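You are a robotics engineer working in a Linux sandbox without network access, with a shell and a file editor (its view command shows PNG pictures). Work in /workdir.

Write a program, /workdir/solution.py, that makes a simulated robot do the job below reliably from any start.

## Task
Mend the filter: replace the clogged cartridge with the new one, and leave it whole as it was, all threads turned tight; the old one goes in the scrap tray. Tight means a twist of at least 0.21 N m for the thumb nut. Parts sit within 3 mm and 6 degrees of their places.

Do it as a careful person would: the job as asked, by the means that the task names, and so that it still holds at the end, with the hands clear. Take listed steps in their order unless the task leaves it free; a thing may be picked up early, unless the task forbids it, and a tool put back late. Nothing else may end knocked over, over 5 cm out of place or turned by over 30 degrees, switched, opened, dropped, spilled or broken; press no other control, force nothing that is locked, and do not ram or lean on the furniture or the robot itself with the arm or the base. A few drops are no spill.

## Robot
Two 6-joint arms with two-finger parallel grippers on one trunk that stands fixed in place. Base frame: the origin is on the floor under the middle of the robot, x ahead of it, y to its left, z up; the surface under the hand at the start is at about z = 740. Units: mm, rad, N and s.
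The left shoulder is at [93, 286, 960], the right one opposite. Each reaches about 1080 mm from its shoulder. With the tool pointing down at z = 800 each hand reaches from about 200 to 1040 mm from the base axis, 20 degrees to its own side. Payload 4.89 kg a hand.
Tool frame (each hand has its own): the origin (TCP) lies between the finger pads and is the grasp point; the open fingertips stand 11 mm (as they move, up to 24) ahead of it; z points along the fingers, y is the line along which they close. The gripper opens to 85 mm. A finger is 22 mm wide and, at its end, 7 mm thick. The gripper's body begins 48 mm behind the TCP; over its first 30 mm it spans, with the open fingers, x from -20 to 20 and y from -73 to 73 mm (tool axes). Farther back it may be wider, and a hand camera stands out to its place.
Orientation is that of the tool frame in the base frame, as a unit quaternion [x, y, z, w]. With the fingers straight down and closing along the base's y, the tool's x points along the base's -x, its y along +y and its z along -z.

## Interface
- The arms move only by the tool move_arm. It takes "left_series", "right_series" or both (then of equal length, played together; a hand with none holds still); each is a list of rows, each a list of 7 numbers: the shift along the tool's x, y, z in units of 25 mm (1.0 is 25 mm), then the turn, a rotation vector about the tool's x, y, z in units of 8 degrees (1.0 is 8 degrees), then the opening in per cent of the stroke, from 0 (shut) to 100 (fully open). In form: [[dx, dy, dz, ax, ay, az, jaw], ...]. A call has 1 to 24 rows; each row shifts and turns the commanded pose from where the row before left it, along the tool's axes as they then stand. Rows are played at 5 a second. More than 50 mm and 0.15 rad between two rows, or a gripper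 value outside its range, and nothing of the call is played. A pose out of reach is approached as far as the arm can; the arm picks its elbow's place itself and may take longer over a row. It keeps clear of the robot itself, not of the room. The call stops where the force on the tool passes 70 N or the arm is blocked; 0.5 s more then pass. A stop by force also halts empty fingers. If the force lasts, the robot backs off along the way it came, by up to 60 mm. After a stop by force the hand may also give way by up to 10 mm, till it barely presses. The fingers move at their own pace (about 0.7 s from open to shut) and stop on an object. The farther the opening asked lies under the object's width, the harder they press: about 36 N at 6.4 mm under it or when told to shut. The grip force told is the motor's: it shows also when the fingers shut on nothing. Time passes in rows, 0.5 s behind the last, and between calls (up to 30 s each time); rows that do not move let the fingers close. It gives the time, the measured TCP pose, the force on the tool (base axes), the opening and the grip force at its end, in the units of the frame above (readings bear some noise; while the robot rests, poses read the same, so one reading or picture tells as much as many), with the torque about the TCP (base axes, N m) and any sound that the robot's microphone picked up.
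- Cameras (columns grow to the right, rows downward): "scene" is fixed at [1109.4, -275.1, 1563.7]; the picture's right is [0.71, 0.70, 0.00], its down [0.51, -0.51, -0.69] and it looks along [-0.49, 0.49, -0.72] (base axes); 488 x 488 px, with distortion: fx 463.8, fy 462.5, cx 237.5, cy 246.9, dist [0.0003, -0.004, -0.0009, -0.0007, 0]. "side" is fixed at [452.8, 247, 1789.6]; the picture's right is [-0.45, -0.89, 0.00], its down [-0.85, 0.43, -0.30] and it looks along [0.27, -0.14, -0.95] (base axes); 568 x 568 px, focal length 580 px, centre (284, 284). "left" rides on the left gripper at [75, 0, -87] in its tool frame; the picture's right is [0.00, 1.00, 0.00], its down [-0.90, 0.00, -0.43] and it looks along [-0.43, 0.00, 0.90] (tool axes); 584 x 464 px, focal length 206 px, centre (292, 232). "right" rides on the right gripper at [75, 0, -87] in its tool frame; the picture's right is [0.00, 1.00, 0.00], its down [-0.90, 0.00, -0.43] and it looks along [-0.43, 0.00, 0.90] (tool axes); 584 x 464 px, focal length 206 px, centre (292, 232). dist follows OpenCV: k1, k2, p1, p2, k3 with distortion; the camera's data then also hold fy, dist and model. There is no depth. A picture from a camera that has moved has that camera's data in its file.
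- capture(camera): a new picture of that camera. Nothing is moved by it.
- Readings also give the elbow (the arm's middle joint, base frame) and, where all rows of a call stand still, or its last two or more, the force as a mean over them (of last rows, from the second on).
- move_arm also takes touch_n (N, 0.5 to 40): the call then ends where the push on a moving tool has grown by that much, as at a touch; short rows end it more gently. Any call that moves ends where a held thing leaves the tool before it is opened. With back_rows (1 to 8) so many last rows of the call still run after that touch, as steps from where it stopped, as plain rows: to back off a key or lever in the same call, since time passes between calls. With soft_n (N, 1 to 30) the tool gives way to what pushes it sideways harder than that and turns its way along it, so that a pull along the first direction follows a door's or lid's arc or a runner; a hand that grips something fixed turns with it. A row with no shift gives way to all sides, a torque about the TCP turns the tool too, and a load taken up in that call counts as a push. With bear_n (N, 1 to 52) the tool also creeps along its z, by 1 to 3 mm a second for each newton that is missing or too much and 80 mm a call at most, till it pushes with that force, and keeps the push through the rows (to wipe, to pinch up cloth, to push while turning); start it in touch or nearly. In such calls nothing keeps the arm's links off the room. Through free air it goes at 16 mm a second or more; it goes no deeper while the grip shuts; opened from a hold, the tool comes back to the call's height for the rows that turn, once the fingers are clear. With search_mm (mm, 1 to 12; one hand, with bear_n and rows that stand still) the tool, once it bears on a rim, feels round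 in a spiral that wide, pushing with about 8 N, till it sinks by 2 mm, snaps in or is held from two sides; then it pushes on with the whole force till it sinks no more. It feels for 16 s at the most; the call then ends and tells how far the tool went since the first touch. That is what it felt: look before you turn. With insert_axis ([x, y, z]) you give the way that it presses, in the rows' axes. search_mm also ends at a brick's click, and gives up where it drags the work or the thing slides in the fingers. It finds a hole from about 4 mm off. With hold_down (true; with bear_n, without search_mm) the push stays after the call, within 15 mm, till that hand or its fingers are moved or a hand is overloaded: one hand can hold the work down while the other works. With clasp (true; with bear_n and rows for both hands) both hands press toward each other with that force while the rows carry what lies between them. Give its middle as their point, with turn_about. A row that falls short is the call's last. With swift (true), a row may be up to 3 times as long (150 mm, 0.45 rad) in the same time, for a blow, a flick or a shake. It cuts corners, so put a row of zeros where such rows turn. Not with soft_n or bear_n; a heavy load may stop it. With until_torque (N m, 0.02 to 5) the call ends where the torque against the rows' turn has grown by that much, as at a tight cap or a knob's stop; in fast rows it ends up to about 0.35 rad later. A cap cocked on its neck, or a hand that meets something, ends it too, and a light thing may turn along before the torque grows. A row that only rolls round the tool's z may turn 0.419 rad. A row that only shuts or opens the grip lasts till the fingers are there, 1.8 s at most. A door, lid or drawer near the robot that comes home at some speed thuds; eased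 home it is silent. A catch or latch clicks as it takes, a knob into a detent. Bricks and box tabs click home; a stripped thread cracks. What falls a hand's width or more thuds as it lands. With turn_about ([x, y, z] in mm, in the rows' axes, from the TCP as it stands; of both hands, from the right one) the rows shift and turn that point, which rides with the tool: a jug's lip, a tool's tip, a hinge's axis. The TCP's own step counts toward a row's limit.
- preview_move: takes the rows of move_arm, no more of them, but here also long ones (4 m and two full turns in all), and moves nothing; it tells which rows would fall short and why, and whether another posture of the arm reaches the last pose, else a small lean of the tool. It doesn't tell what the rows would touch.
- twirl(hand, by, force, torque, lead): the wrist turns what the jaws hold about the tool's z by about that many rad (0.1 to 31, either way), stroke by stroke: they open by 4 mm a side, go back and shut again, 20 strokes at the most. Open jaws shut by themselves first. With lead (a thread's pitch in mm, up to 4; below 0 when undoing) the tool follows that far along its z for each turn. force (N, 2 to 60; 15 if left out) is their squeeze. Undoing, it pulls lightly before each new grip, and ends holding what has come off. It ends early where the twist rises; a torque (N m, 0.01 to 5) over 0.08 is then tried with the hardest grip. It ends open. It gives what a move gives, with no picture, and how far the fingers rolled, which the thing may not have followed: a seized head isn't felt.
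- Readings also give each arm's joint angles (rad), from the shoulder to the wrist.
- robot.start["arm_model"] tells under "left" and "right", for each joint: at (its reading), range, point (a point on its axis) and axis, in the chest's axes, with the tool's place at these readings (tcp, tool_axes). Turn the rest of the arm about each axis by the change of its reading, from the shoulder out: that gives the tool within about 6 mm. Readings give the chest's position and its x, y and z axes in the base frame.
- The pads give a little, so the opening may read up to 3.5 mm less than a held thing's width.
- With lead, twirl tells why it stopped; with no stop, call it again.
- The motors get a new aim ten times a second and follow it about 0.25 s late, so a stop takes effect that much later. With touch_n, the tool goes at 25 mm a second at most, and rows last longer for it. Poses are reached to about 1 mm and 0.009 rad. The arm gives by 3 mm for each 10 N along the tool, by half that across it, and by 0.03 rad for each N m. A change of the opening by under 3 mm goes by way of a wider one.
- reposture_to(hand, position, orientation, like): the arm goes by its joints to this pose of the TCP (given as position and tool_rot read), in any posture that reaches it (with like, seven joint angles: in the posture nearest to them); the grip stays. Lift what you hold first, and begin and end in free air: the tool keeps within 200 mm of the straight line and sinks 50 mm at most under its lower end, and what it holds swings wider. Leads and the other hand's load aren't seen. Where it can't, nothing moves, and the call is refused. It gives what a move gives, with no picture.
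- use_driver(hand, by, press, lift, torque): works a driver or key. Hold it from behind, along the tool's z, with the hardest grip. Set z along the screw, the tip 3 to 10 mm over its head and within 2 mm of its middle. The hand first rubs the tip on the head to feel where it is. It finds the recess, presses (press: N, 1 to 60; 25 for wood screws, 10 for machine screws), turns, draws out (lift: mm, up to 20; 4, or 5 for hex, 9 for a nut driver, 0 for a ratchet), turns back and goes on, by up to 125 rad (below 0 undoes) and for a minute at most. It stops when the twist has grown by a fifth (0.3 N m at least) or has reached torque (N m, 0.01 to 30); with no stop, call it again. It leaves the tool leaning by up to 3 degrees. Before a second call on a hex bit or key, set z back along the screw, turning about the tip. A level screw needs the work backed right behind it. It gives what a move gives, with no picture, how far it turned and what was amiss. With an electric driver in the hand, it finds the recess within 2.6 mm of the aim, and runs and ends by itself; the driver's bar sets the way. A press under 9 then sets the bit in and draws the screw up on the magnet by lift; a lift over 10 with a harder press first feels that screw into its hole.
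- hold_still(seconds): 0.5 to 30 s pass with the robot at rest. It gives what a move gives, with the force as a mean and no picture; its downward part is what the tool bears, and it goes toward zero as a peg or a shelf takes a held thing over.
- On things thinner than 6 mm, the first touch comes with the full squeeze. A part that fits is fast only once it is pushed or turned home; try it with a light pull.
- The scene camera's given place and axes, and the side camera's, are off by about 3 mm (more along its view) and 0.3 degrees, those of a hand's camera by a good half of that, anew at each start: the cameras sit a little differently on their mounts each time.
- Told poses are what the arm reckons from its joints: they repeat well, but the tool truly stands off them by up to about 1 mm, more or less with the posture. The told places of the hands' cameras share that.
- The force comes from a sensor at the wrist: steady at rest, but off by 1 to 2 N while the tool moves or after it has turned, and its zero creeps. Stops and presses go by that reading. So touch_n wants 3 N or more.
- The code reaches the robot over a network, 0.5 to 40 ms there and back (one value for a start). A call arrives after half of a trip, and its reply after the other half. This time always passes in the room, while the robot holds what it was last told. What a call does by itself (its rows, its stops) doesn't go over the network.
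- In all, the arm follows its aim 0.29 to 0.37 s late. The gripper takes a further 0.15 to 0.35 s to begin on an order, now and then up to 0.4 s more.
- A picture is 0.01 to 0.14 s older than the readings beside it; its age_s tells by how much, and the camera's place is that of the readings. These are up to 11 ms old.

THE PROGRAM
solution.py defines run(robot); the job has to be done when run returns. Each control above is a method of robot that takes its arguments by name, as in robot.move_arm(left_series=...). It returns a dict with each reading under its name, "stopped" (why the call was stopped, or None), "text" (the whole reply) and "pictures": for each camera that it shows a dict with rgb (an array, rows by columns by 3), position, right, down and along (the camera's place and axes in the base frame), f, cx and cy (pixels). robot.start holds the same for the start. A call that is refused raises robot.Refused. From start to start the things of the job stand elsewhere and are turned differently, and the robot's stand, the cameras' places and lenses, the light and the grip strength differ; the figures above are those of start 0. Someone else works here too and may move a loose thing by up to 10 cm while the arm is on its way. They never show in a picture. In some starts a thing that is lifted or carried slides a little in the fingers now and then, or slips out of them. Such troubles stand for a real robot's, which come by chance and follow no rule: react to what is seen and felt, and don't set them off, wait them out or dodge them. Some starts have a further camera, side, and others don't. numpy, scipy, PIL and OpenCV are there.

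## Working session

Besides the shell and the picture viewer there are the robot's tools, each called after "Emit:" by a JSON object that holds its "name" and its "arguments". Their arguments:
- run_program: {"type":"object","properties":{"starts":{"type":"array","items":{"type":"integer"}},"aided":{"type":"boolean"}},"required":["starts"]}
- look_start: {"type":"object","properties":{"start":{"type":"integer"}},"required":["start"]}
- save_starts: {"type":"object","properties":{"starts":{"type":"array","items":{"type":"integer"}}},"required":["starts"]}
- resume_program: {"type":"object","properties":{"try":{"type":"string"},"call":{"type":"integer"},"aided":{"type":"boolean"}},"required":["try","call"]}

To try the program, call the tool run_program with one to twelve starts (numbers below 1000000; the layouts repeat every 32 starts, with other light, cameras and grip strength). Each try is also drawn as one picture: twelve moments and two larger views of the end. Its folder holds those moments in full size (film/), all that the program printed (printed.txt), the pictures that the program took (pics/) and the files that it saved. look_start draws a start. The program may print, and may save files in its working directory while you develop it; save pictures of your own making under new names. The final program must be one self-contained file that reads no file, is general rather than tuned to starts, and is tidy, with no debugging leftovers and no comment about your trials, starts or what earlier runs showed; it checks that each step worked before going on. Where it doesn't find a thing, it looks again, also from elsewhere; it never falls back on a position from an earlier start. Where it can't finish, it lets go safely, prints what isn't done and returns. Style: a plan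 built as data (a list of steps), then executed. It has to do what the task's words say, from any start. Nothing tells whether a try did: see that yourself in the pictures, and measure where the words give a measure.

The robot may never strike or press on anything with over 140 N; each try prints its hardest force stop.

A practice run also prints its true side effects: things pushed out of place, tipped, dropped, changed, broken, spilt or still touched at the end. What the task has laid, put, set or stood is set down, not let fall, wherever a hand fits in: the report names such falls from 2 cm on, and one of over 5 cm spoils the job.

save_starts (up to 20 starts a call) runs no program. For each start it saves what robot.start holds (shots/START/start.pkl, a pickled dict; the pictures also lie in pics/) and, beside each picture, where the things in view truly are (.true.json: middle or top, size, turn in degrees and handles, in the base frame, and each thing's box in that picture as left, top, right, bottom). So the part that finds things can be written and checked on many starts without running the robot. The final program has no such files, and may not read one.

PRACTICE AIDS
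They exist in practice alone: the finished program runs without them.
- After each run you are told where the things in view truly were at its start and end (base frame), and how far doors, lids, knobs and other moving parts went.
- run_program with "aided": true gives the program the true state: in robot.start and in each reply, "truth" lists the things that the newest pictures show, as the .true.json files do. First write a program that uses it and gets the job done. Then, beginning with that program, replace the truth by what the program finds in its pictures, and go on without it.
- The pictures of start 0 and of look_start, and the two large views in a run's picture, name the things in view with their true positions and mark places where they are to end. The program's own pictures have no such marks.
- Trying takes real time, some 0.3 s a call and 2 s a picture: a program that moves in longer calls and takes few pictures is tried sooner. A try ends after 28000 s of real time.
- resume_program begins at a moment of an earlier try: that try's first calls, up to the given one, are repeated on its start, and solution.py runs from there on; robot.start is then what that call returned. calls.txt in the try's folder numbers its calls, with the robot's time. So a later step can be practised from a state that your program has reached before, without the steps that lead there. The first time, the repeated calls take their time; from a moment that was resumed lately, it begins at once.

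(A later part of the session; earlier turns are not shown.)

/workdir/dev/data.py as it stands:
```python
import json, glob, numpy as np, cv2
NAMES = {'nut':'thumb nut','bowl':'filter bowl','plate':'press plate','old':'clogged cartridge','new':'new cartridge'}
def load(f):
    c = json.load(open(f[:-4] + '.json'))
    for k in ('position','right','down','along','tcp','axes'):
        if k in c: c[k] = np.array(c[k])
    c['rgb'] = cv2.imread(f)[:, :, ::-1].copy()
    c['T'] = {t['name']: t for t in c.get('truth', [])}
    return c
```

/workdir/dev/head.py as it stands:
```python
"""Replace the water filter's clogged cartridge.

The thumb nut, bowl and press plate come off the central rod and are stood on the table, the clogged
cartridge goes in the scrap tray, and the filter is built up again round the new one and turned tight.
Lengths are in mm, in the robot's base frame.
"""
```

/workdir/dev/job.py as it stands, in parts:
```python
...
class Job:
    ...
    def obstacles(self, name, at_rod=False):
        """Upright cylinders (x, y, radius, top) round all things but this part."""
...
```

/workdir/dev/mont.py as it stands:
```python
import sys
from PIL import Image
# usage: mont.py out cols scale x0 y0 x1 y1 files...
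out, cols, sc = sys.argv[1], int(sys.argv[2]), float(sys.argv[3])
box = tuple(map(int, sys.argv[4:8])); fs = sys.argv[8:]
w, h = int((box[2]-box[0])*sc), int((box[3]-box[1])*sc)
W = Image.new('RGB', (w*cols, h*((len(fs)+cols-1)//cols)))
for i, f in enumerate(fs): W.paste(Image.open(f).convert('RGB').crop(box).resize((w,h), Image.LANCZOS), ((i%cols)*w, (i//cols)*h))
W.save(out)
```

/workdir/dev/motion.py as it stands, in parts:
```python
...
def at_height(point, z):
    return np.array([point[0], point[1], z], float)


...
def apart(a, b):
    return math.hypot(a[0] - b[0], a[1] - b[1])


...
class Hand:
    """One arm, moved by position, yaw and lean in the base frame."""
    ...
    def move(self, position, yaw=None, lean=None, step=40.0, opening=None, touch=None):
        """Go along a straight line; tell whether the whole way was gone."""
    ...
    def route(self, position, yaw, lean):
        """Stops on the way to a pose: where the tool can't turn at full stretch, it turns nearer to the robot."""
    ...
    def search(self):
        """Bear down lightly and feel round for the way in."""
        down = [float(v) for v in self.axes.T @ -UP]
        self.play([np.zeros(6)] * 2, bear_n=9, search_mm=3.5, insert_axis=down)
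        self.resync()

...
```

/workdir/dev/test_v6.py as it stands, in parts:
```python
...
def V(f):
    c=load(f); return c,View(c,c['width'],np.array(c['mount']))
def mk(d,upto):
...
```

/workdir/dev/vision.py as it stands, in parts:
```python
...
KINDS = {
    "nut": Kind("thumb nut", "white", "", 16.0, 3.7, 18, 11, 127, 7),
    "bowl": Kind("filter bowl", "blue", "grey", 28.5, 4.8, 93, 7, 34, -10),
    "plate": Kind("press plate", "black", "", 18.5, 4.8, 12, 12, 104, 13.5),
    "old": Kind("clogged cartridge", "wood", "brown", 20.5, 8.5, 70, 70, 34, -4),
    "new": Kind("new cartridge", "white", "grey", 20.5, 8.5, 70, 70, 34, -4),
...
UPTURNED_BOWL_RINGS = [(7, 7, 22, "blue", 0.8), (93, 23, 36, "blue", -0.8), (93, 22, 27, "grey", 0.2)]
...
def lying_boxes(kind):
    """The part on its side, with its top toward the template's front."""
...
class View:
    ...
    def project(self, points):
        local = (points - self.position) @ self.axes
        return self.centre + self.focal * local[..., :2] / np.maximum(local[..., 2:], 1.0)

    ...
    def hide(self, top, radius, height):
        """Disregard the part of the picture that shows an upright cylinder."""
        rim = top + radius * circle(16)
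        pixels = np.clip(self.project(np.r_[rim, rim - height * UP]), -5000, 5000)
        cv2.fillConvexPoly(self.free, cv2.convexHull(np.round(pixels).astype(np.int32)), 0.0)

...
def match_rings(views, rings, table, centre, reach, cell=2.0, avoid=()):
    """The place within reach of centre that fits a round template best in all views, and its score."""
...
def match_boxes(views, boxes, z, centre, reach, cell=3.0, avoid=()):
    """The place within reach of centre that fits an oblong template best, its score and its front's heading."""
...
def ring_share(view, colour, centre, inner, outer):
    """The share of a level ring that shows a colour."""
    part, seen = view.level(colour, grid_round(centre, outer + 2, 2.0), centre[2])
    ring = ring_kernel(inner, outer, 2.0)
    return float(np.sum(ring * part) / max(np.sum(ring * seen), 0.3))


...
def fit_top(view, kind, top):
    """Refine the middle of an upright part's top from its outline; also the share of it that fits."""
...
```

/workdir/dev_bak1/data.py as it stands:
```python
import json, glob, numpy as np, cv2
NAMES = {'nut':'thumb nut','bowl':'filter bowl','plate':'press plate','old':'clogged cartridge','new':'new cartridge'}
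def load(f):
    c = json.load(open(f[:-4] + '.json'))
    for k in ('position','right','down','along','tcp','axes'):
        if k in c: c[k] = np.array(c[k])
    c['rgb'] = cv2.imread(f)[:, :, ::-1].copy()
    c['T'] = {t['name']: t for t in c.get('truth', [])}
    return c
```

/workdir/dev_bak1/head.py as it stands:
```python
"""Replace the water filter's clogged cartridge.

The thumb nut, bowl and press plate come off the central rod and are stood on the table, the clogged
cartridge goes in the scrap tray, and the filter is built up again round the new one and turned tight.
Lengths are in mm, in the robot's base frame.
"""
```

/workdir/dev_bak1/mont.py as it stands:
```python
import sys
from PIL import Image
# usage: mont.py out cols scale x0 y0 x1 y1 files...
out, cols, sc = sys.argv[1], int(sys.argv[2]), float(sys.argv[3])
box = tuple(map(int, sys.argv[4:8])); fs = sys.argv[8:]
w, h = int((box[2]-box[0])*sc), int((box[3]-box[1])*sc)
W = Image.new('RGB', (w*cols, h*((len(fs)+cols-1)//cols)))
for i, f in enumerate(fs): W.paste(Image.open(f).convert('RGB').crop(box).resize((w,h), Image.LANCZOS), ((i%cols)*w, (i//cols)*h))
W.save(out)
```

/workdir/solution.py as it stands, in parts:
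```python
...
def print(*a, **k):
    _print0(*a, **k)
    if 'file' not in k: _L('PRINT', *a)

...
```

View /tmp/m.png

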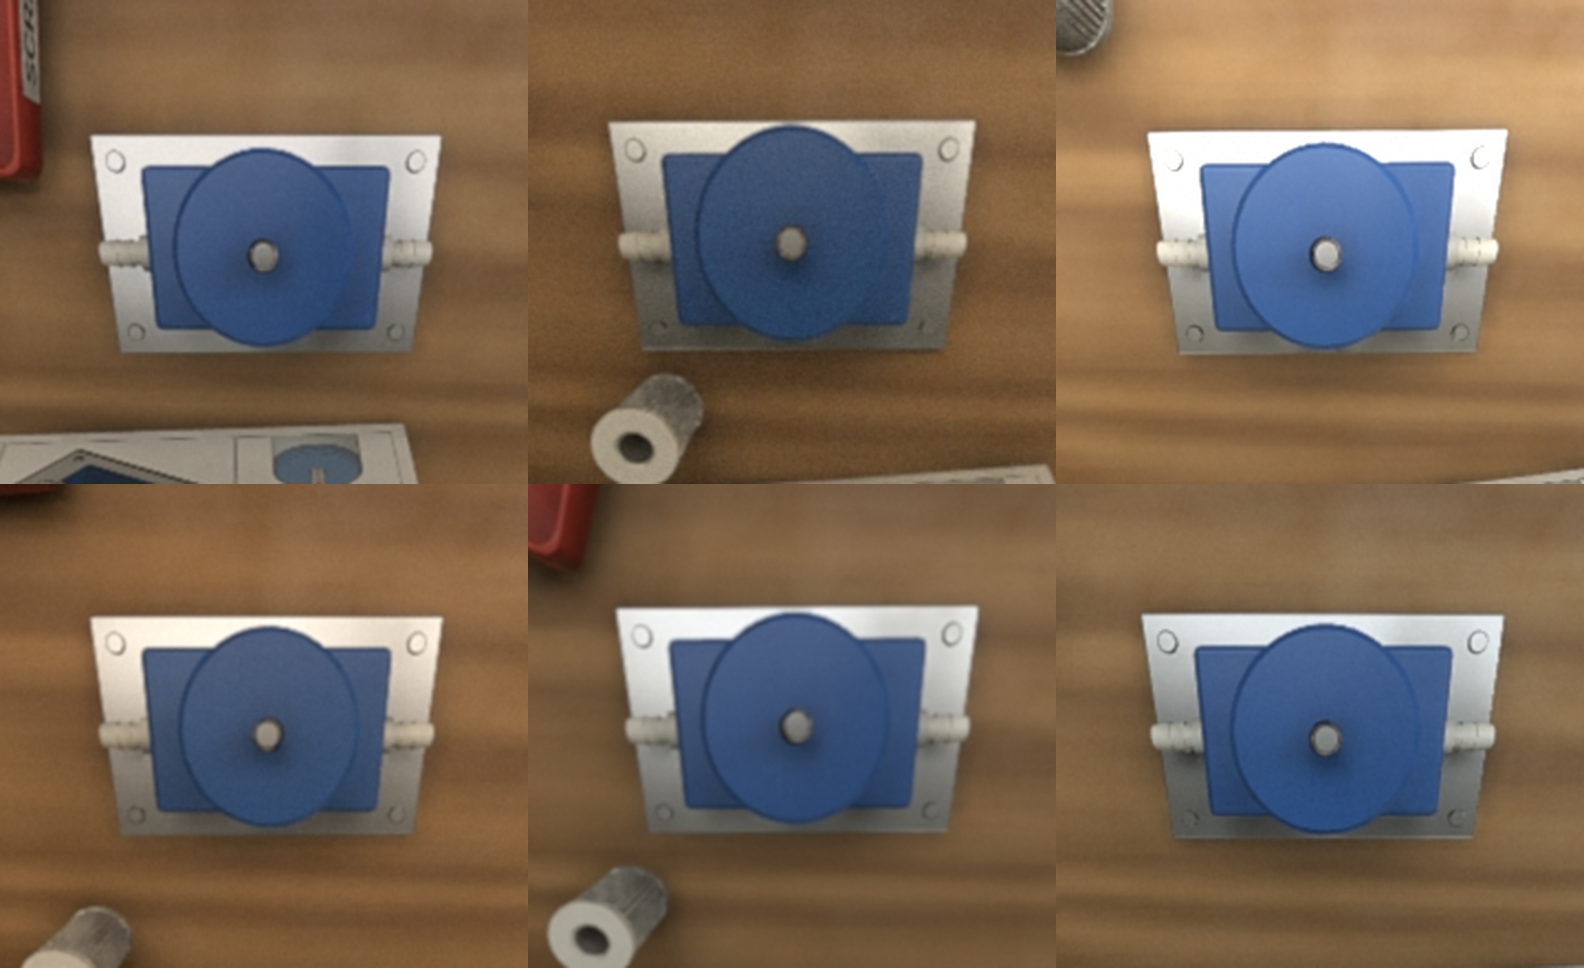

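```bash
cd /workdir; sed -n 41,80p runs/017_start107/log.txt | cut -c1-330; echo; grep -n "didn't get to" -B6 runs/017_start102/log.txt runs/017_start104/log.txt | cut -c1-220; grep -n "forced straight drop of old" -A40 runs/017_start101/log.txt | cut -c1-200
```

```text
[ 341.2]  look v022 l [ 741.   339.3 1053.9] [0. 0.] 
[ 344.3]  look v023 l [ 854.3  159.2 1053.4] [0. 0.] 
[ 347.3]  look v024 l [ 738.9  -40.  1052.8] [0. 0.] 
[ 347.3]  spot_fallen bowl [ 666.3  338.9 1146.2] 380  -> (array([963.8, 263.9]), array([-0.9,  0.5, -0. ]))
[ 356.3]  look v025 l [ 898.9  300.7 1054. ] [150.   0.] 
[ 356.3]  spot bowl [963.8 263.9]  -> None
[ 358.4]  look v026 l [ 898.9  300.7 1054. ] [150.   0.] 
[ 358.4]  spot_fallen bowl [963.8 263.9] 200  -> None
[ 358.4]  spot_fallen bowl [ 779.6  159.2 1145.7] 380  -> None
[ 358.4]  spot_fallen bowl [ 664.6  -40.  1145.5] 380  -> (array([957.1,  77.5]), array([-1. , -0.1, -0. ]))
[ 366.8]  look v027 l [ 863.5  163.9 1053.1] [120.   0.] 
[ 366.8]  spot bowl [957.1  77.5]  -> None
[ 369.1]  look v028 l [ 863.5  163.9 1053.1] [120.   0.] 
[ 369.1]  spot_fallen bowl [957.1  77.5] 200  -> None
[ 375.2]  look v029 l [ 685.9  450.6 1054.3] [0. 0.] 
[ 378.8]  look v030 l [ 852.9  168.9 1053.6] [0. 0.] 
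[ 382.6]  look v031 l [ 683.5 -150.5 1053.1] [0. 0.] 
[ 386.1]  look v032 l [ 535.4  150.1 1053.8] [0. 0.] 
[ 392.5]  look v033 l [ 871.   182.9 1053.5] [135.   0.] 
[ 392.5]  spot bowl [980.1 112.2]  -> None
[ 394.8]  look v034 l [ 870.1  183.4 1053.6] [135.   0.] 
[ 394.8]  spot_fallen bowl [980.1 112.2] 200  -> None
[ 394.8]  spot_fallen bowl [ 611.5  450.4 1146.7] 380  -> (array([974. , 392.9]), array([-1. , -0.1, -0. ]))
[ 409.0]  look v035 l [ 910.1  355.1 1053.9] [-150.    0.] 
[ 409.0]  spot bowl [974.  392.9]  -> None
[ 411.1]  look v036 l [ 910.1  355.1 1053.9] [-150.    0.] 
[ 411.1]  spot_fallen bowl [974.  392.9] 200  -> None
[ 411.1]  spot_fallen bowl [ 778.6  168.9 1146.2] 380  -> None
[ 411.1]  spot_fallen bowl [ 609.  -150.7 1145.3] 380  -> (array([ 489. , -503.2]), array([-1., -0., -0.]))
[ 425.7]  look v037 l [ 456.2 -320.8 1052.4] [75.  0.] 
[ 425.7]  spot bowl [ 489.  -503.2]  -> None
[ 428.1]  look v038 l [ 457.4 -321.1 1052.5] [75.  0.] 
[ 428.1]  spot_fallen bowl [ 489.  -503.2] 200  -> (array([ 506.5, -535.7]), array([-0.1, -1. , -0. ]))
[ 431.5]  look v039 l [ 461.8 -326.8 1052.8] [75.  0.] 
[ 431.5]  spot_fallen bowl [ 506.5 -535.7] 200  -> (array([ 494. , -535.7]), array([-0.2, -1. , -0. ]))
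[ 434.9]  look v040 l [ 451.3 -326.6 1052.3] [75.  0.] 
[ 434.9]  spot_fallen bowl [ 494.  -535.7] 200  -> (array([ 486.5, -535.7]), array([-0.2, -1. , -0. ]))
[ 434.9]  spot bowl [ 494.  -535.7]  -> None
[ 434.9]  plan_turn bowl [ 486.5 -535.7] [-0.2 -1.  -0. ]  -> ((array([ 491.6, -511.7,  769.3]), np.float64(-1.7802358370342164), np.float64(0.7853981633974483)), (array([570.1, 149.7, 811.3]), np.float64(-2.0943951023931953), np.float64(-0.7853981633974483)))
[ 455.9] PRINT put the filter bowl aside: the filter bowl wasn't between the fingers

runs/017_start102/log.txt-189-[ 804.0]  look v091 l [ 912.9  409.3 1052.3] [135.   0.] 
runs/017_start102/log.txt-190-[ 804.0]  spot_fallen bowl [1114.7  346.3] 200  -> None
runs/017_start102/log.txt-191-[ 804.0]  spot_fallen bowl [ 799.   218.2 1136.6] 380  -> None
runs/017_start102/log.txt-192-[ 804.0]  spot_fallen bowl [ 713.    13.3 1136.8] 380  -> None
runs/017_start102/log.txt-193-[ 814.9]  look v092 l [ 737.1  502.6 1051.8] [0. 0.] 
runs/017_start102/log.txt-194-[ 818.3]  look v093 l [ 869.8  222.4 1052.1] [0. 0.] 
runs/017_start102/log.txt:195:[ 820.9] PRINT put the filter bowl aside: the hand didn't get to [ 735. -100. 1053.]: None
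--
runs/017_start102/log.txt-243-[ 966.1]  look v117 l [ 331.8 -119.4 1052.7] [0. 0.] 
runs/017_start102/log.txt-244-[ 966.1]  spot_fallen bowl [ 257.2 -120. ] 200  -> (array([209.7, -45. ]), array([ 0.5, -0.9, -0. ]))
runs/017_start102/log.txt-245-[ 969.1]  look v118 l [ 284.7  -44.2 1053. ] [0. 0.] 
runs/017_start102/log.txt-246-[ 969.1]  spot_fallen bowl [209.7 -45. ] 200  -> None
runs/017_start102/log.txt-247-[ 969.1] PRINT put the filter bowl aside: the filter bowl is nowhere to be seen
runs/017_start102/log.txt-248-[ 970.8]  find_on_rod bowl  -> None
runs/017_start102/log.txt:249:[ 977.0] PRINT put the filter bowl aside: the hand didn't get to [950. 324. 933.]: None
--
runs/017_start104/log.txt-188-[ 718.7]  spot_fallen bowl [ 604.4 -147.8 1141.9] 380  -> (array([951.9, -40.3]), array([-0.5, -0.9, -0. ]))
runs/017_start104/log.txt-189-[ 733.4]  look v095 l [ 833.9   66.3 1053.7] [120.   0.] 
runs/017_start104/log.txt-190-[ 733.4]  spot bowl [951.9 -40.3]  -> None
runs/017_start104/log.txt-191-[ 735.7]  look v096 l [ 833.9   66.2 1053.6] [120.   0.] 
runs/017_start104/log.txt-192-[ 735.7]  spot_fallen bowl [951.9 -40.3] 200  -> None
runs/017_start104/log.txt-193-[ 735.7]  spot_fallen bowl [ 458.6  153.  1140.3] 380  -> (array([ 321.1, -157. ]), array([-0.1, -1. , -0. ]))
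runs/017_start104/log.txt:194:[ 742.9] PRINT put the filter bowl aside: the hand didn't get to [ 396. -157. 1054.]: None
53:[ 405.8]   PRINT [forced straight drop of old]
54-[ 405.8] PRINT put the clogged cartridge in the scrap tray: the clogged cartridge slipped out of the fingers
55-[ 411.0]   look v028 l [ 799.5    5.6 1052.1] [90.  0.] 
56-[ 411.0]  look_in_tray  -> (array([797.2, -69.3]), False)
57-[ 415.2]    look v029 l [933.1 219.7 932.2] [15.  0.] 
58-[ 415.2]   find_on_rod old  -> [860.  200.9 849. ]
59-[ 415.2]   choose_grip old [860.  200.9 849. ] tray  -> [ 0. 10.]
60-[ 428.9]   look v030 l [860.  200.3 844.9] [ 0. 10.] old w40.3 slide 5.8 err [-0.   0.3 -0.8] tilt 0
61-[ 428.9] PRINT put the clogged cartridge in the scrap tray: the clogged cartridge doesn't sit in the fingers as expected
62-[ 436.0]   look v031 l [ 796.4    5.8 1052.1] [90.  0.] 
63-[ 436.0]  look_in_tray  -> (array([800.2, -69.3]), False)
64-[ 440.3]    look v032 l [932.5 219.8 932.6] [15.  0.] 
65-[ 440.3]   find_on_rod old  -> [860.2 200.1 849.5]
66-[ 440.3]   choose_grip old [860.2 200.1 849.5] tray  -> [-45.  10.]
67-[ 450.9]   look v033 l [859.9 200.  845.8] [-45.  10.] old w41.5 slide 5.8 err [ 0.   0.9 -0.3] tilt 0
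68-[ 450.9] PRINT put the clogged cartridge in the scrap tray: the clogged cartridge doesn't sit in the fingers as expected
69-[ 459.2]   look v034 l [ 799.6    5.8 1052.3] [90.  0.] 
70-[ 459.2]  look_in_tray  -> (array([797.2, -69.3]), False)
71-[ 463.4]    look v035 l [932.5 219.6 932.1] [15.  0.] 
72-[ 463.4]   find_on_rod old  -> [859.9 199.9 849.5]
73-[ 463.4]   choose_grip old [859.9 199.9 849.5] tray  -> [45. 10.]
74-[ 473.0]   look v036 l [860.2 200.  845.5] [45. 10.] old w41.5 slide 6.0 err [-0.   0.8 -0.6] tilt 0
75-[ 473.0] PRINT put the clogged cartridge in the scrap tray: the clogged cartridge doesn't sit in the fingers as expected
76-[ 479.0]   look v037 l [ 795.8    6.4 1052.4] [90.  0.] 
77-[ 479.0]  look_in_tray  -> (array([800.2, -69.3]), False)
78-[ 483.2]    look v038 l [933.  219.5 932.4] [15.  0.] 
79-[ 483.2]   find_on_rod old  -> [859.8 200.  849. ]
80-[ 483.2]   choose_grip old [859.8 200.  849. ] tray  -> [-90.  10.]
81-[ 497.6]   look v039 l [860.1 200.6 845.3] [-90.  10.] old w40.0 slide 5.5 err [ 0.1  1.  -0.6] tilt 0
82-[ 502.0]   look v040 l [859.9 200.4 971.7] [-90.  10.] old w40.0 slide 5.5 err [-0.1 -0.2 -0.2] tilt 0
83-[ 507.2]   look v041 l [798.9 -68.3 972. ] [ 0. 10.] old w40.0 slide 6.0 err [ 0.5  0.7 -1.4] tilt 0
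84-[ 518.0]    look v042 l [798.2 -69.2 815.1] [-0. 10.] old w40.0 slide 5.5 err [ 0.8  0.8 -0.8] tilt 0
85-[ 518.0]   sink [800.2 -69.3 813.2]  -> 0.046772298637961285
86-[ 521.4]   release tray  -> None
87-[ 521.4]  shift old tray  -> None
88-[ 525.8]   look v043 l [ 797.1    5.3 1052.6] [90.  0.] 
89-[ 525.8]  look_in_tray  -> (array([797.2, -69.3]), True)
90-[ 525.8] scrap old  -> None
91-[ 535.8]  look v044 l [843.8 276.5 932.2] [-0.  0.] 
92-[ 535.8]  spot new [768.2 276.7 809.2]  -> [768.6 277.4 809.2] err [ 0.6  0.4 -0.8] tilt 0
93-[ 535.8]  spot bowl [749.3 390.2 832.1]  -> [749.5 390.1 832.2] err [ 0.5  0.1 -1.3] tilt 0
```

View /workdir/runs/017_start96/film.png

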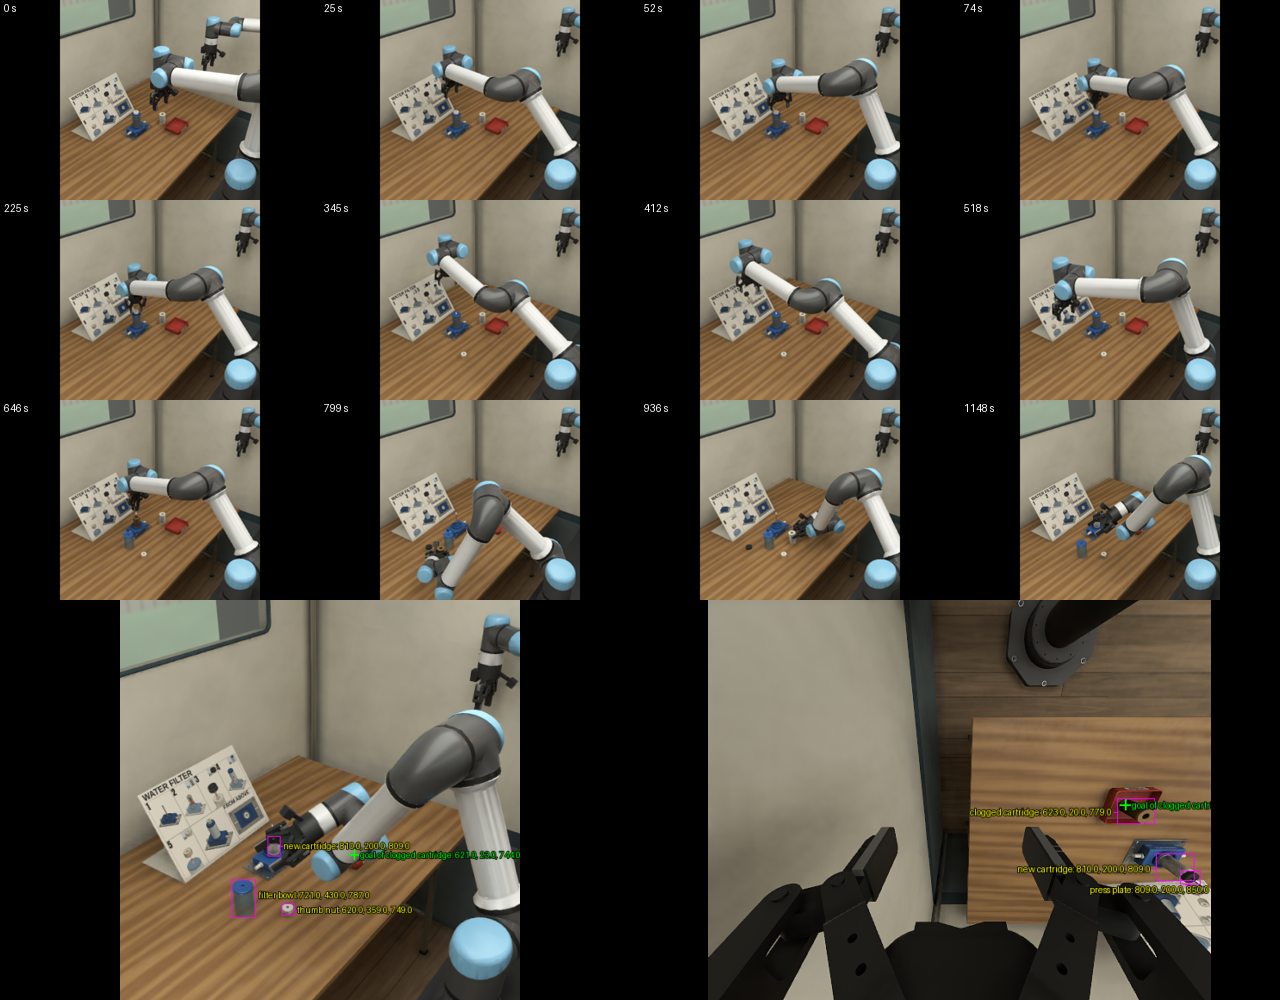

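```bash
cd /workdir; cat dev/head.py dev/motion.py > solution.py; cat >> solution.py <<'E'

def run(robot):
    s = robot.start
    print({k: s[k] for k in s if k.startswith('left_')})
    import pickle
    print('has model', 'arm_model' in s)
    h = Hand(robot, 'left')
    print(h.position, np.degrees([h.yaw, h.lean]))
    play0 = Hand.read
    def read(self, reply):
        print(len(reply['text']), reply['text'][:900].replace('\n', ' | '))
        return play0(self, reply)
    Hand.read = read
    print(h.route(np.array([795., 430, 933]), 0, 0))
    print(h.move(np.array([795., 430, 933]), 0, 0))
    print(h.position, np.degrees([h.yaw, h.lean]))
E
```

```text
(no output)
```

Emit:
{"name": "resume_program", "arguments": {"try": "runs/017_start96", "call": 544}}

```text
start 96: the program ran to its end; ended at 1132 s after 1 calls; force stops 0; side effects: none; picture: runs/018_start96/film.png
truly, at the start (base frame, mm): new cartridge middle [730.0, 32.0, 775.0], turned 153.0 degrees; press plate middle [810.0, 200.0, 850.0], turned -90.0 degrees; filter bowl middle [810.0, 200.0, 820.0], turned -90.0 degrees; thumb nut middle [810.0, 200.0, 876.0], turned -90.0 degrees; clogged cartridge middle [810.0, 200.0, 809.0], turned -90.0 degrees; scrap top [621.0, 23.0, 744.0], turned -89.0 degrees; scrap tray middle [621.0, 23.0, 755.0], turned -89.0 degrees
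truly, at the end (base frame, mm): new cartridge middle [810.0, 200.0, 809.0], turned 73.0 degrees; press plate middle [809.0, 200.0, 850.0], turned -90.0 degrees; filter bowl middle [721.0, 430.0, 787.0], turned 151.0 degrees; thumb nut middle [620.0, 359.0, 749.0], turned -90.0 degrees; clogged cartridge middle [623.0, 20.0, 779.0], turned -37.0 degrees; scrap top [621.0, 23.0, 744.0], turned -89.0 degrees; leaflet middle [1056.0, 250.0, 873.0], turned -86.0 degrees
{'left_position': [720.6, 430.0, 924.6], 'left_tool_rot': [0.709, 0.41, 0.498, -0.287], 'left_ft_force': [0.6, 0.0, 0.1], 'left_wrist_torque': [0.0, 0.07, 0.04], 'left_width': 74.8, 'left_grip_force': 0.0, 'left_joint angles': [0.096, 0.763, 0.0, 1.836, 3.454, 2.597, -2.501], 'left_elbow': [352.0, 384.8, 1267.0]}
has model True
[720.6 430.  924.6] [-119.97617886  -70.12215407]
[array([795., 430., 933.,   0.,   0.])]
906 time: 1132.3 | left_position: [722.6, 429.7, 925.3] | left_tool_rot: [0.705, 0.436, 0.473, -0.297] | left_ft_force: [-0.1, -0.5, 0.6] | left_wrist_torque: [-0.04, 0.06, -0.01] | left_width: 74.8 | left_grip_force: 0.0 | left_joint angles: [0.101, 0.735, 0.0, 1.813, 3.257, 2.623, -2.358] | left_elbow: [343.2, 384.0, 1275.9] | left hand out of reach, approached as far as the arm can: row 2 (row 2: the arm would meet the robot's body; short by 4.0 mm and 0.122 rad) | right_position: [450.3, -482.8, 1139.9] | right_tool_rot: [0.001, 1.0, 0.0, 0.0] | right_ft_force: [0.1, 0.1, -0.2] | right_wrist_torque: [0.02, 0.03, -0.02] | right_width: 85.2 | right_grip_force: 0.1 | right_joint angles: [-0.506, -0.286, 0.0, 1.82, 1.534, 1.571, -0.504] | right_elbow: [-41.0, -355.9, 1368.0] | left joints allow a turn about the tool's z of: [0.698, 0.0] | chest position: [0.1, 0.0, 960.0] | chest axes: [[1.0, 0.0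, 0.0], [0.0, 1.0, 0.0], [0.0, 0.0,
False
[722.6 429.7 925.3] [-116.28743508  -67.94206809]
```

```bash
cd /workdir; cat > /tmp/t.py <<'E'
import sys; sys.argv=['x']
exec(open('/workdir/dev/test_v6.py').read())
def score(job,name,view,guess,reach):
    kind=KINDS[name]
    for x,y,radius,top in job.obstacles(name): view.hide(np.array([x,y,top]),radius+2,top-job.table)
    place,s,angle=match_boxes([view],lying_boxes(kind),740+kind.radius,guess,reach,2.5); how='lie'
    if name=='bowl':
        u=match_rings([view],UPTURNED_BOWL_RINGS,740,guess,reach)
        if u[1]>s: place,s=u; how='up'
    return place,s,how,ring_share(view,'wood',at_height(place,740),55,95)
T_,F_=[],[]
for d in sorted(glob.glob('runs/017*')):
    v=None; k=0
    for l in open(d+'/log.txt'):
        m=re.search(r'look (v\d+)',l)
        if m: v=m[1]
        m=re.search(r'spot_fallen (\w+) \[([^\]]*)\] 200\s+-> \(',l)
        if m:
            n=int(v[1:]); job,T=mk(d,n); c,view=V(f'{d}/{v}.png'); g=np.array([float(x) for x in m[2].split()])
            p,s,how,w=score(job,m[1],view,g,200); t=c['T'].get(NAMES[m[1]]); ok=t is not None and apart(t['centre'],p)<25
            if ok or k<6: (T_ if ok else F_).append(f"{d[9:]} {v} {m[1]} {how} {p} s{s:.2f} w{w:.2f} d{apart(p,job.rod):.0f}"); k+=not ok
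for d in sorted(glob.glob('runs/016*')):
  for name,v in re.findall(r'(\w+) v(\d+) lean',open(d+'/printed.txt').read()):
    if name in('plate','nut'): continue
    n=int(v)-1; job,T=mk(d,n); c,view=V(f'{d}/v{n:03d}.png'); t=c['T'][NAMES[name]]
    if t['tilt']>30:
        p,s,how,w=score(job,name,view,np.array(t['centre']),200); T_.append(f"{d[9:]} {name} {how} s{s:.2f} w{w:.2f} d{apart(p,job.rod):.0f}")
print('TRUE',*T_,'FALSE',*F_,sep='\n')
c,view=V('runs/017_start101/v029.png'); k=KINDS['old']
for rise in range(0,45,6): print(rise,*fit_top(view,k,np.array([860,200,844.+rise])))
E
python3 /tmp/t.py; python3 dev/mont.py /tmp/m.png 2 1.2 0 0 584 464 runs/017_start107/v040.png runs/017_start102/v117.png
```

```text
TRUE
start101 v053 new lie [718.6 231.1] s0.86 w0.99 d145
start101 v054 new lie [718.6 231.1] s0.86 w1.00 d145
start96 v084 old lie [683.4 200.2] s0.90 w1.00 d127
start96 v088 old lie [663.4 285.2] s0.90 w0.99 d170
start96 v089 old lie [663.4 280.2] s0.96 w0.99 d167
start96 v103 new lie [727.  39.] s0.96 w0.97 d181
start96 v126 bowl lie [763.6 358. ] s1.03 w0.96 d165
start96 v127 bowl lie [761.1 355.5] s1.02 w0.95 d163
start64 old lie s0.94 w0.99 d158
start66 old lie s0.94 w1.00 d287
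start69 new lie s0.89 w1.00 d155
start69 bowl lie s1.03 w0.98 d318
start70 bowl up s1.00 w1.00 d216
start75 bowl lie s1.04 w0.97 d146
start78 bowl up s1.00 w1.00 d419
start81 bowl lie s1.04 w0.98 d148
FALSE
start102 v025 bowl lie [1129.2  359.3] s0.78 w0.42 d357
start102 v026 bowl lie [1109.2  346.8] s0.80 w0.45 d333
start102 v027 bowl lie [1139.2  351.8] s0.87 w0.46 d363
start102 v028 bowl lie [1134.2  351.8] s0.85 w0.51 d358
start102 v032 bowl lie [1116.7  349.3] s0.80 w0.43 d341
start102 v049 bowl lie [1116.7  349.3] s0.80 w0.44 d341
start104 v020 bowl lie [946.5  82.9] s0.62 w0.42 d198
start104 v040 bowl lie [946.5  82.9] s0.62 w0.42 d198
start104 v056 bowl lie [198.2 133.4] s0.56 w0.44 d562
start104 v061 bowl lie [946.5  82.9] s0.61 w0.42 d198
start104 v077 bowl lie [ 198.4 -151.2] s0.57 w0.44 d637
start104 v082 bowl lie [946.5  82.9] s0.62 w0.42 d198
start107 v020 bowl lie [952.4  96.8] s0.55 w0.51 d200
start107 v038 bowl lie [ 506.5 -535.7] s0.54 w0.46 d731
start107 v039 bowl lie [ 491.5 -535.7] s0.53 w0.46 d736
start107 v040 bowl lie [ 486.5 -535.7] s0.53 w0.46 d738
start110 v025 bowl lie [1017.3  187. ] s0.55 w0.51 d225
start110 v036 bowl lie [1019.8  187. ] s0.55 w0.51 d227
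start110 v041 bowl lie [1018.1  186.3] s0.56 w0.50 d225
start110 v054 bowl lie [1017.3  187. ] s0.55 w0.51 d225
start110 v065 bowl lie [1019.8  187. ] s0.55 w0.51 d227
start110 v070 bowl lie [1017.8  184.5] s0.56 w0.51 d224
start113 v020 bowl lie [959.8 199.5] s0.64 w0.44 d200
start113 v036 bowl lie [195.  147.3] s0.61 w0.40 d567
start113 v041 bowl lie [959.8 199.5] s0.65 w0.44 d200
start113 v057 bowl lie [199.9 150.4] s0.58 w0.43 d562
start113 v062 bowl lie [957.3 194.5] s0.65 w0.45 d197
start113 v074 bowl lie [1115.1  447.3] s0.75 w0.45 d433
start96 v020 bowl lie [989.8 115. ] s0.73 w0.44 d199
start96 v036 bowl lie [ 420.8 -490.2] s0.54 w0.46 d792
start96 v039 bowl lie [ 254.7 -122.4] s0.66 w0.53 d642
start96 v044 bowl lie [989.8 115. ] s0.73 w0.44 d199
start96 v062 bowl lie [ 476.1 -490.8] s0.54 w0.45 d767
start96 v065 bowl lie [ 257.3 -125.1] s0.65 w0.53 d641
start98 v035 bowl lie [235.6 168.1] s0.60 w0.52 d580
start98 v055 bowl lie [250.  -91.8] s0.64 w0.58 d656
start98 v056 bowl lie [ 320.  -276.8] s0.51 w0.42 d719
start98 v057 bowl lie [ 242.5 -141.8] s0.58 w0.54 d690
start98 v077 bowl lie [251.4 -88.3] s0.64 w0.60 d653
start98 v097 bowl lie [251.7 -88.1] s0.64 w0.60 d653
0 [860.  200.9 844. ] 1.0
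6 [860.1 200.9 850. ] 1.0
12 [860.2 200.9 856. ] 1.0
18 [859.  200.2 862. ] 0.96875
24 [859.2 200.2 868. ] 0.0
30 [859.3 200.2 874. ] 0.0
36 [858.2 198.7 880. ] 0.0
42 [860.1 196.6 886. ] 0.5220565795898438
```

View /tmp/m.png

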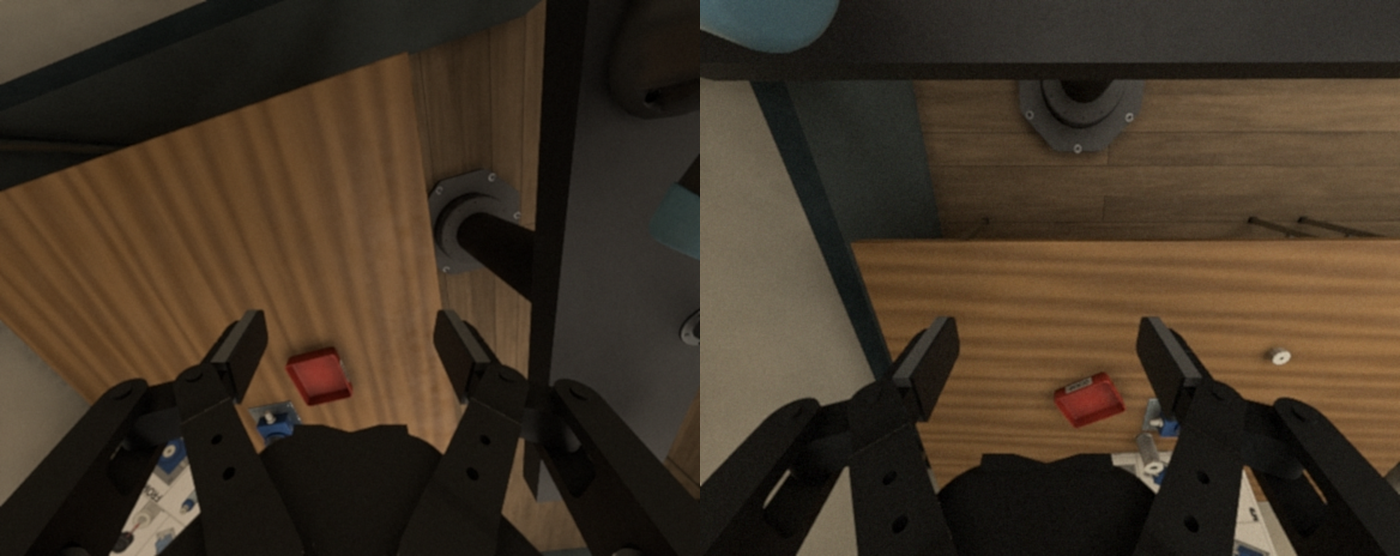

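```bash
cd /workdir; cat > /tmp/t.py <<'E'
import sys; sys.argv=['x']
exec(open('/workdir/dev/test_v6.py').read())
tiles=[]
for f,name in (('017_start96/v101','new'),('017_start96/v103','new'),('017_start101/v052','new'),('017_start96/v082','old'),('017_start96/v105','new'),('017_start96/v098','new'),('017_start96/v091','old'),('017_start96/v114','new')):
    c,view=V(f'runs/{f}.png'); t=c['T'][NAMES[name]]; p=view.project(np.array(t['centre'],float)).round().astype(int); print(f,t)
    im=cv2.copyMakeBorder(c['rgb'],70,70,70,70,0)[p[1]:p[1]+140,p[0]:p[0]+140]
    tiles.append(cv2.resize(im,None,fx=2.8,fy=2.8,interpolation=cv2.INTER_CUBIC)[:,:,::-1])
cv2.imwrite('/tmp/m.png',np.vstack([np.hstack(tiles[:4]),np.hstack(tiles[4:])]))
E
python3 /tmp/t.py
```

```text
017_start96/v101 {'name': 'new cartridge', 'centre': [719.0, 35.0, 761.0], 'size': [41.0, 41.0, 70.0], 'yaw': 126.0, 'tilt': 90, 'foot_top_z': [735.0, 787.0]}
017_start96/v103 {'name': 'new cartridge', 'centre': [719.0, 35.0, 761.0], 'size': [41.0, 41.0, 70.0], 'yaw': 126.0, 'tilt': 90, 'foot_top_z': [735.0, 787.0]}
017_start101/v052 {'name': 'new cartridge', 'centre': [718.0, 232.0, 761.0], 'size': [41.0, 41.0, 70.0], 'yaw': 54.0, 'tilt': 90, 'foot_top_z': [738.0, 784.0]}
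017_start96/v082 {'name': 'clogged cartridge', 'centre': [680.0, 198.0, 761.0], 'size': [41.0, 41.0, 70.0], 'yaw': -145.0, 'tilt': 90, 'foot_top_z': [741.0, 781.0]}
017_start96/v105 {'name': 'new cartridge', 'centre': [656.0, 227.0, 775.0], 'size': [41.0, 41.0, 70.0], 'yaw': 78.0, 'tilt': 180, 'foot_top_z': [740.0, 810.0]}
017_start96/v098 {'name': 'new cartridge', 'centre': [730.0, 32.0, 775.0], 'size': [41.0, 41.0, 70.0], 'yaw': 153.0, 'tilt': 0, 'foot_top_z': [740.0, 810.0]}Traceback (most recent call last):
  File "/tmp/t.py", line 5, in <module>
    c,view=V(f'runs/{f}.png'); t=c['T'][NAMES[name]]; p=view.project(np.array(t['centre'],float)).round().astype(int); print(f,t)
                                 ~~~~~~^^^^^^^^^^^^^
KeyError: 'clogged cartridge'
```

View /tmp/m.png

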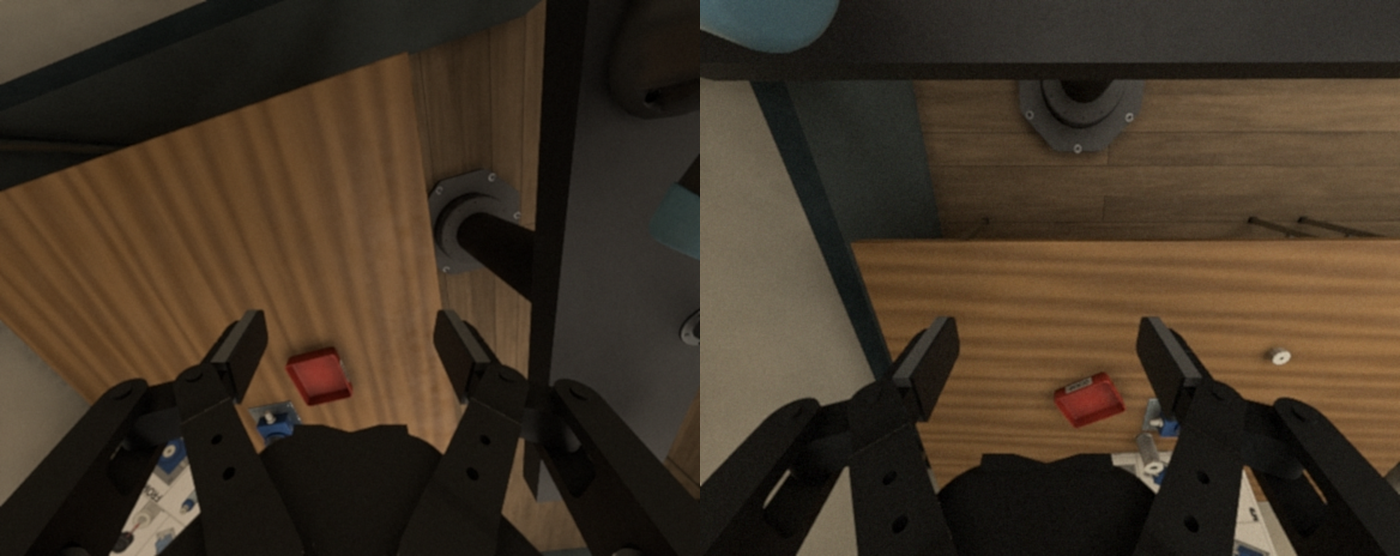

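```bash
cd /workdir; sed -i "s/,('017_start96\/v091','old'),('017_start96\/v114','new')//; s/tiles\[:4\]/tiles[:3]/; s/tiles\[4:\]/tiles[3:]/; s/fx=2.8,fy=2.8/fx=3.4,fy=3.4/" /tmp/t.py; python3 /tmp/t.py >/dev/null
```

```text
(no output)
```

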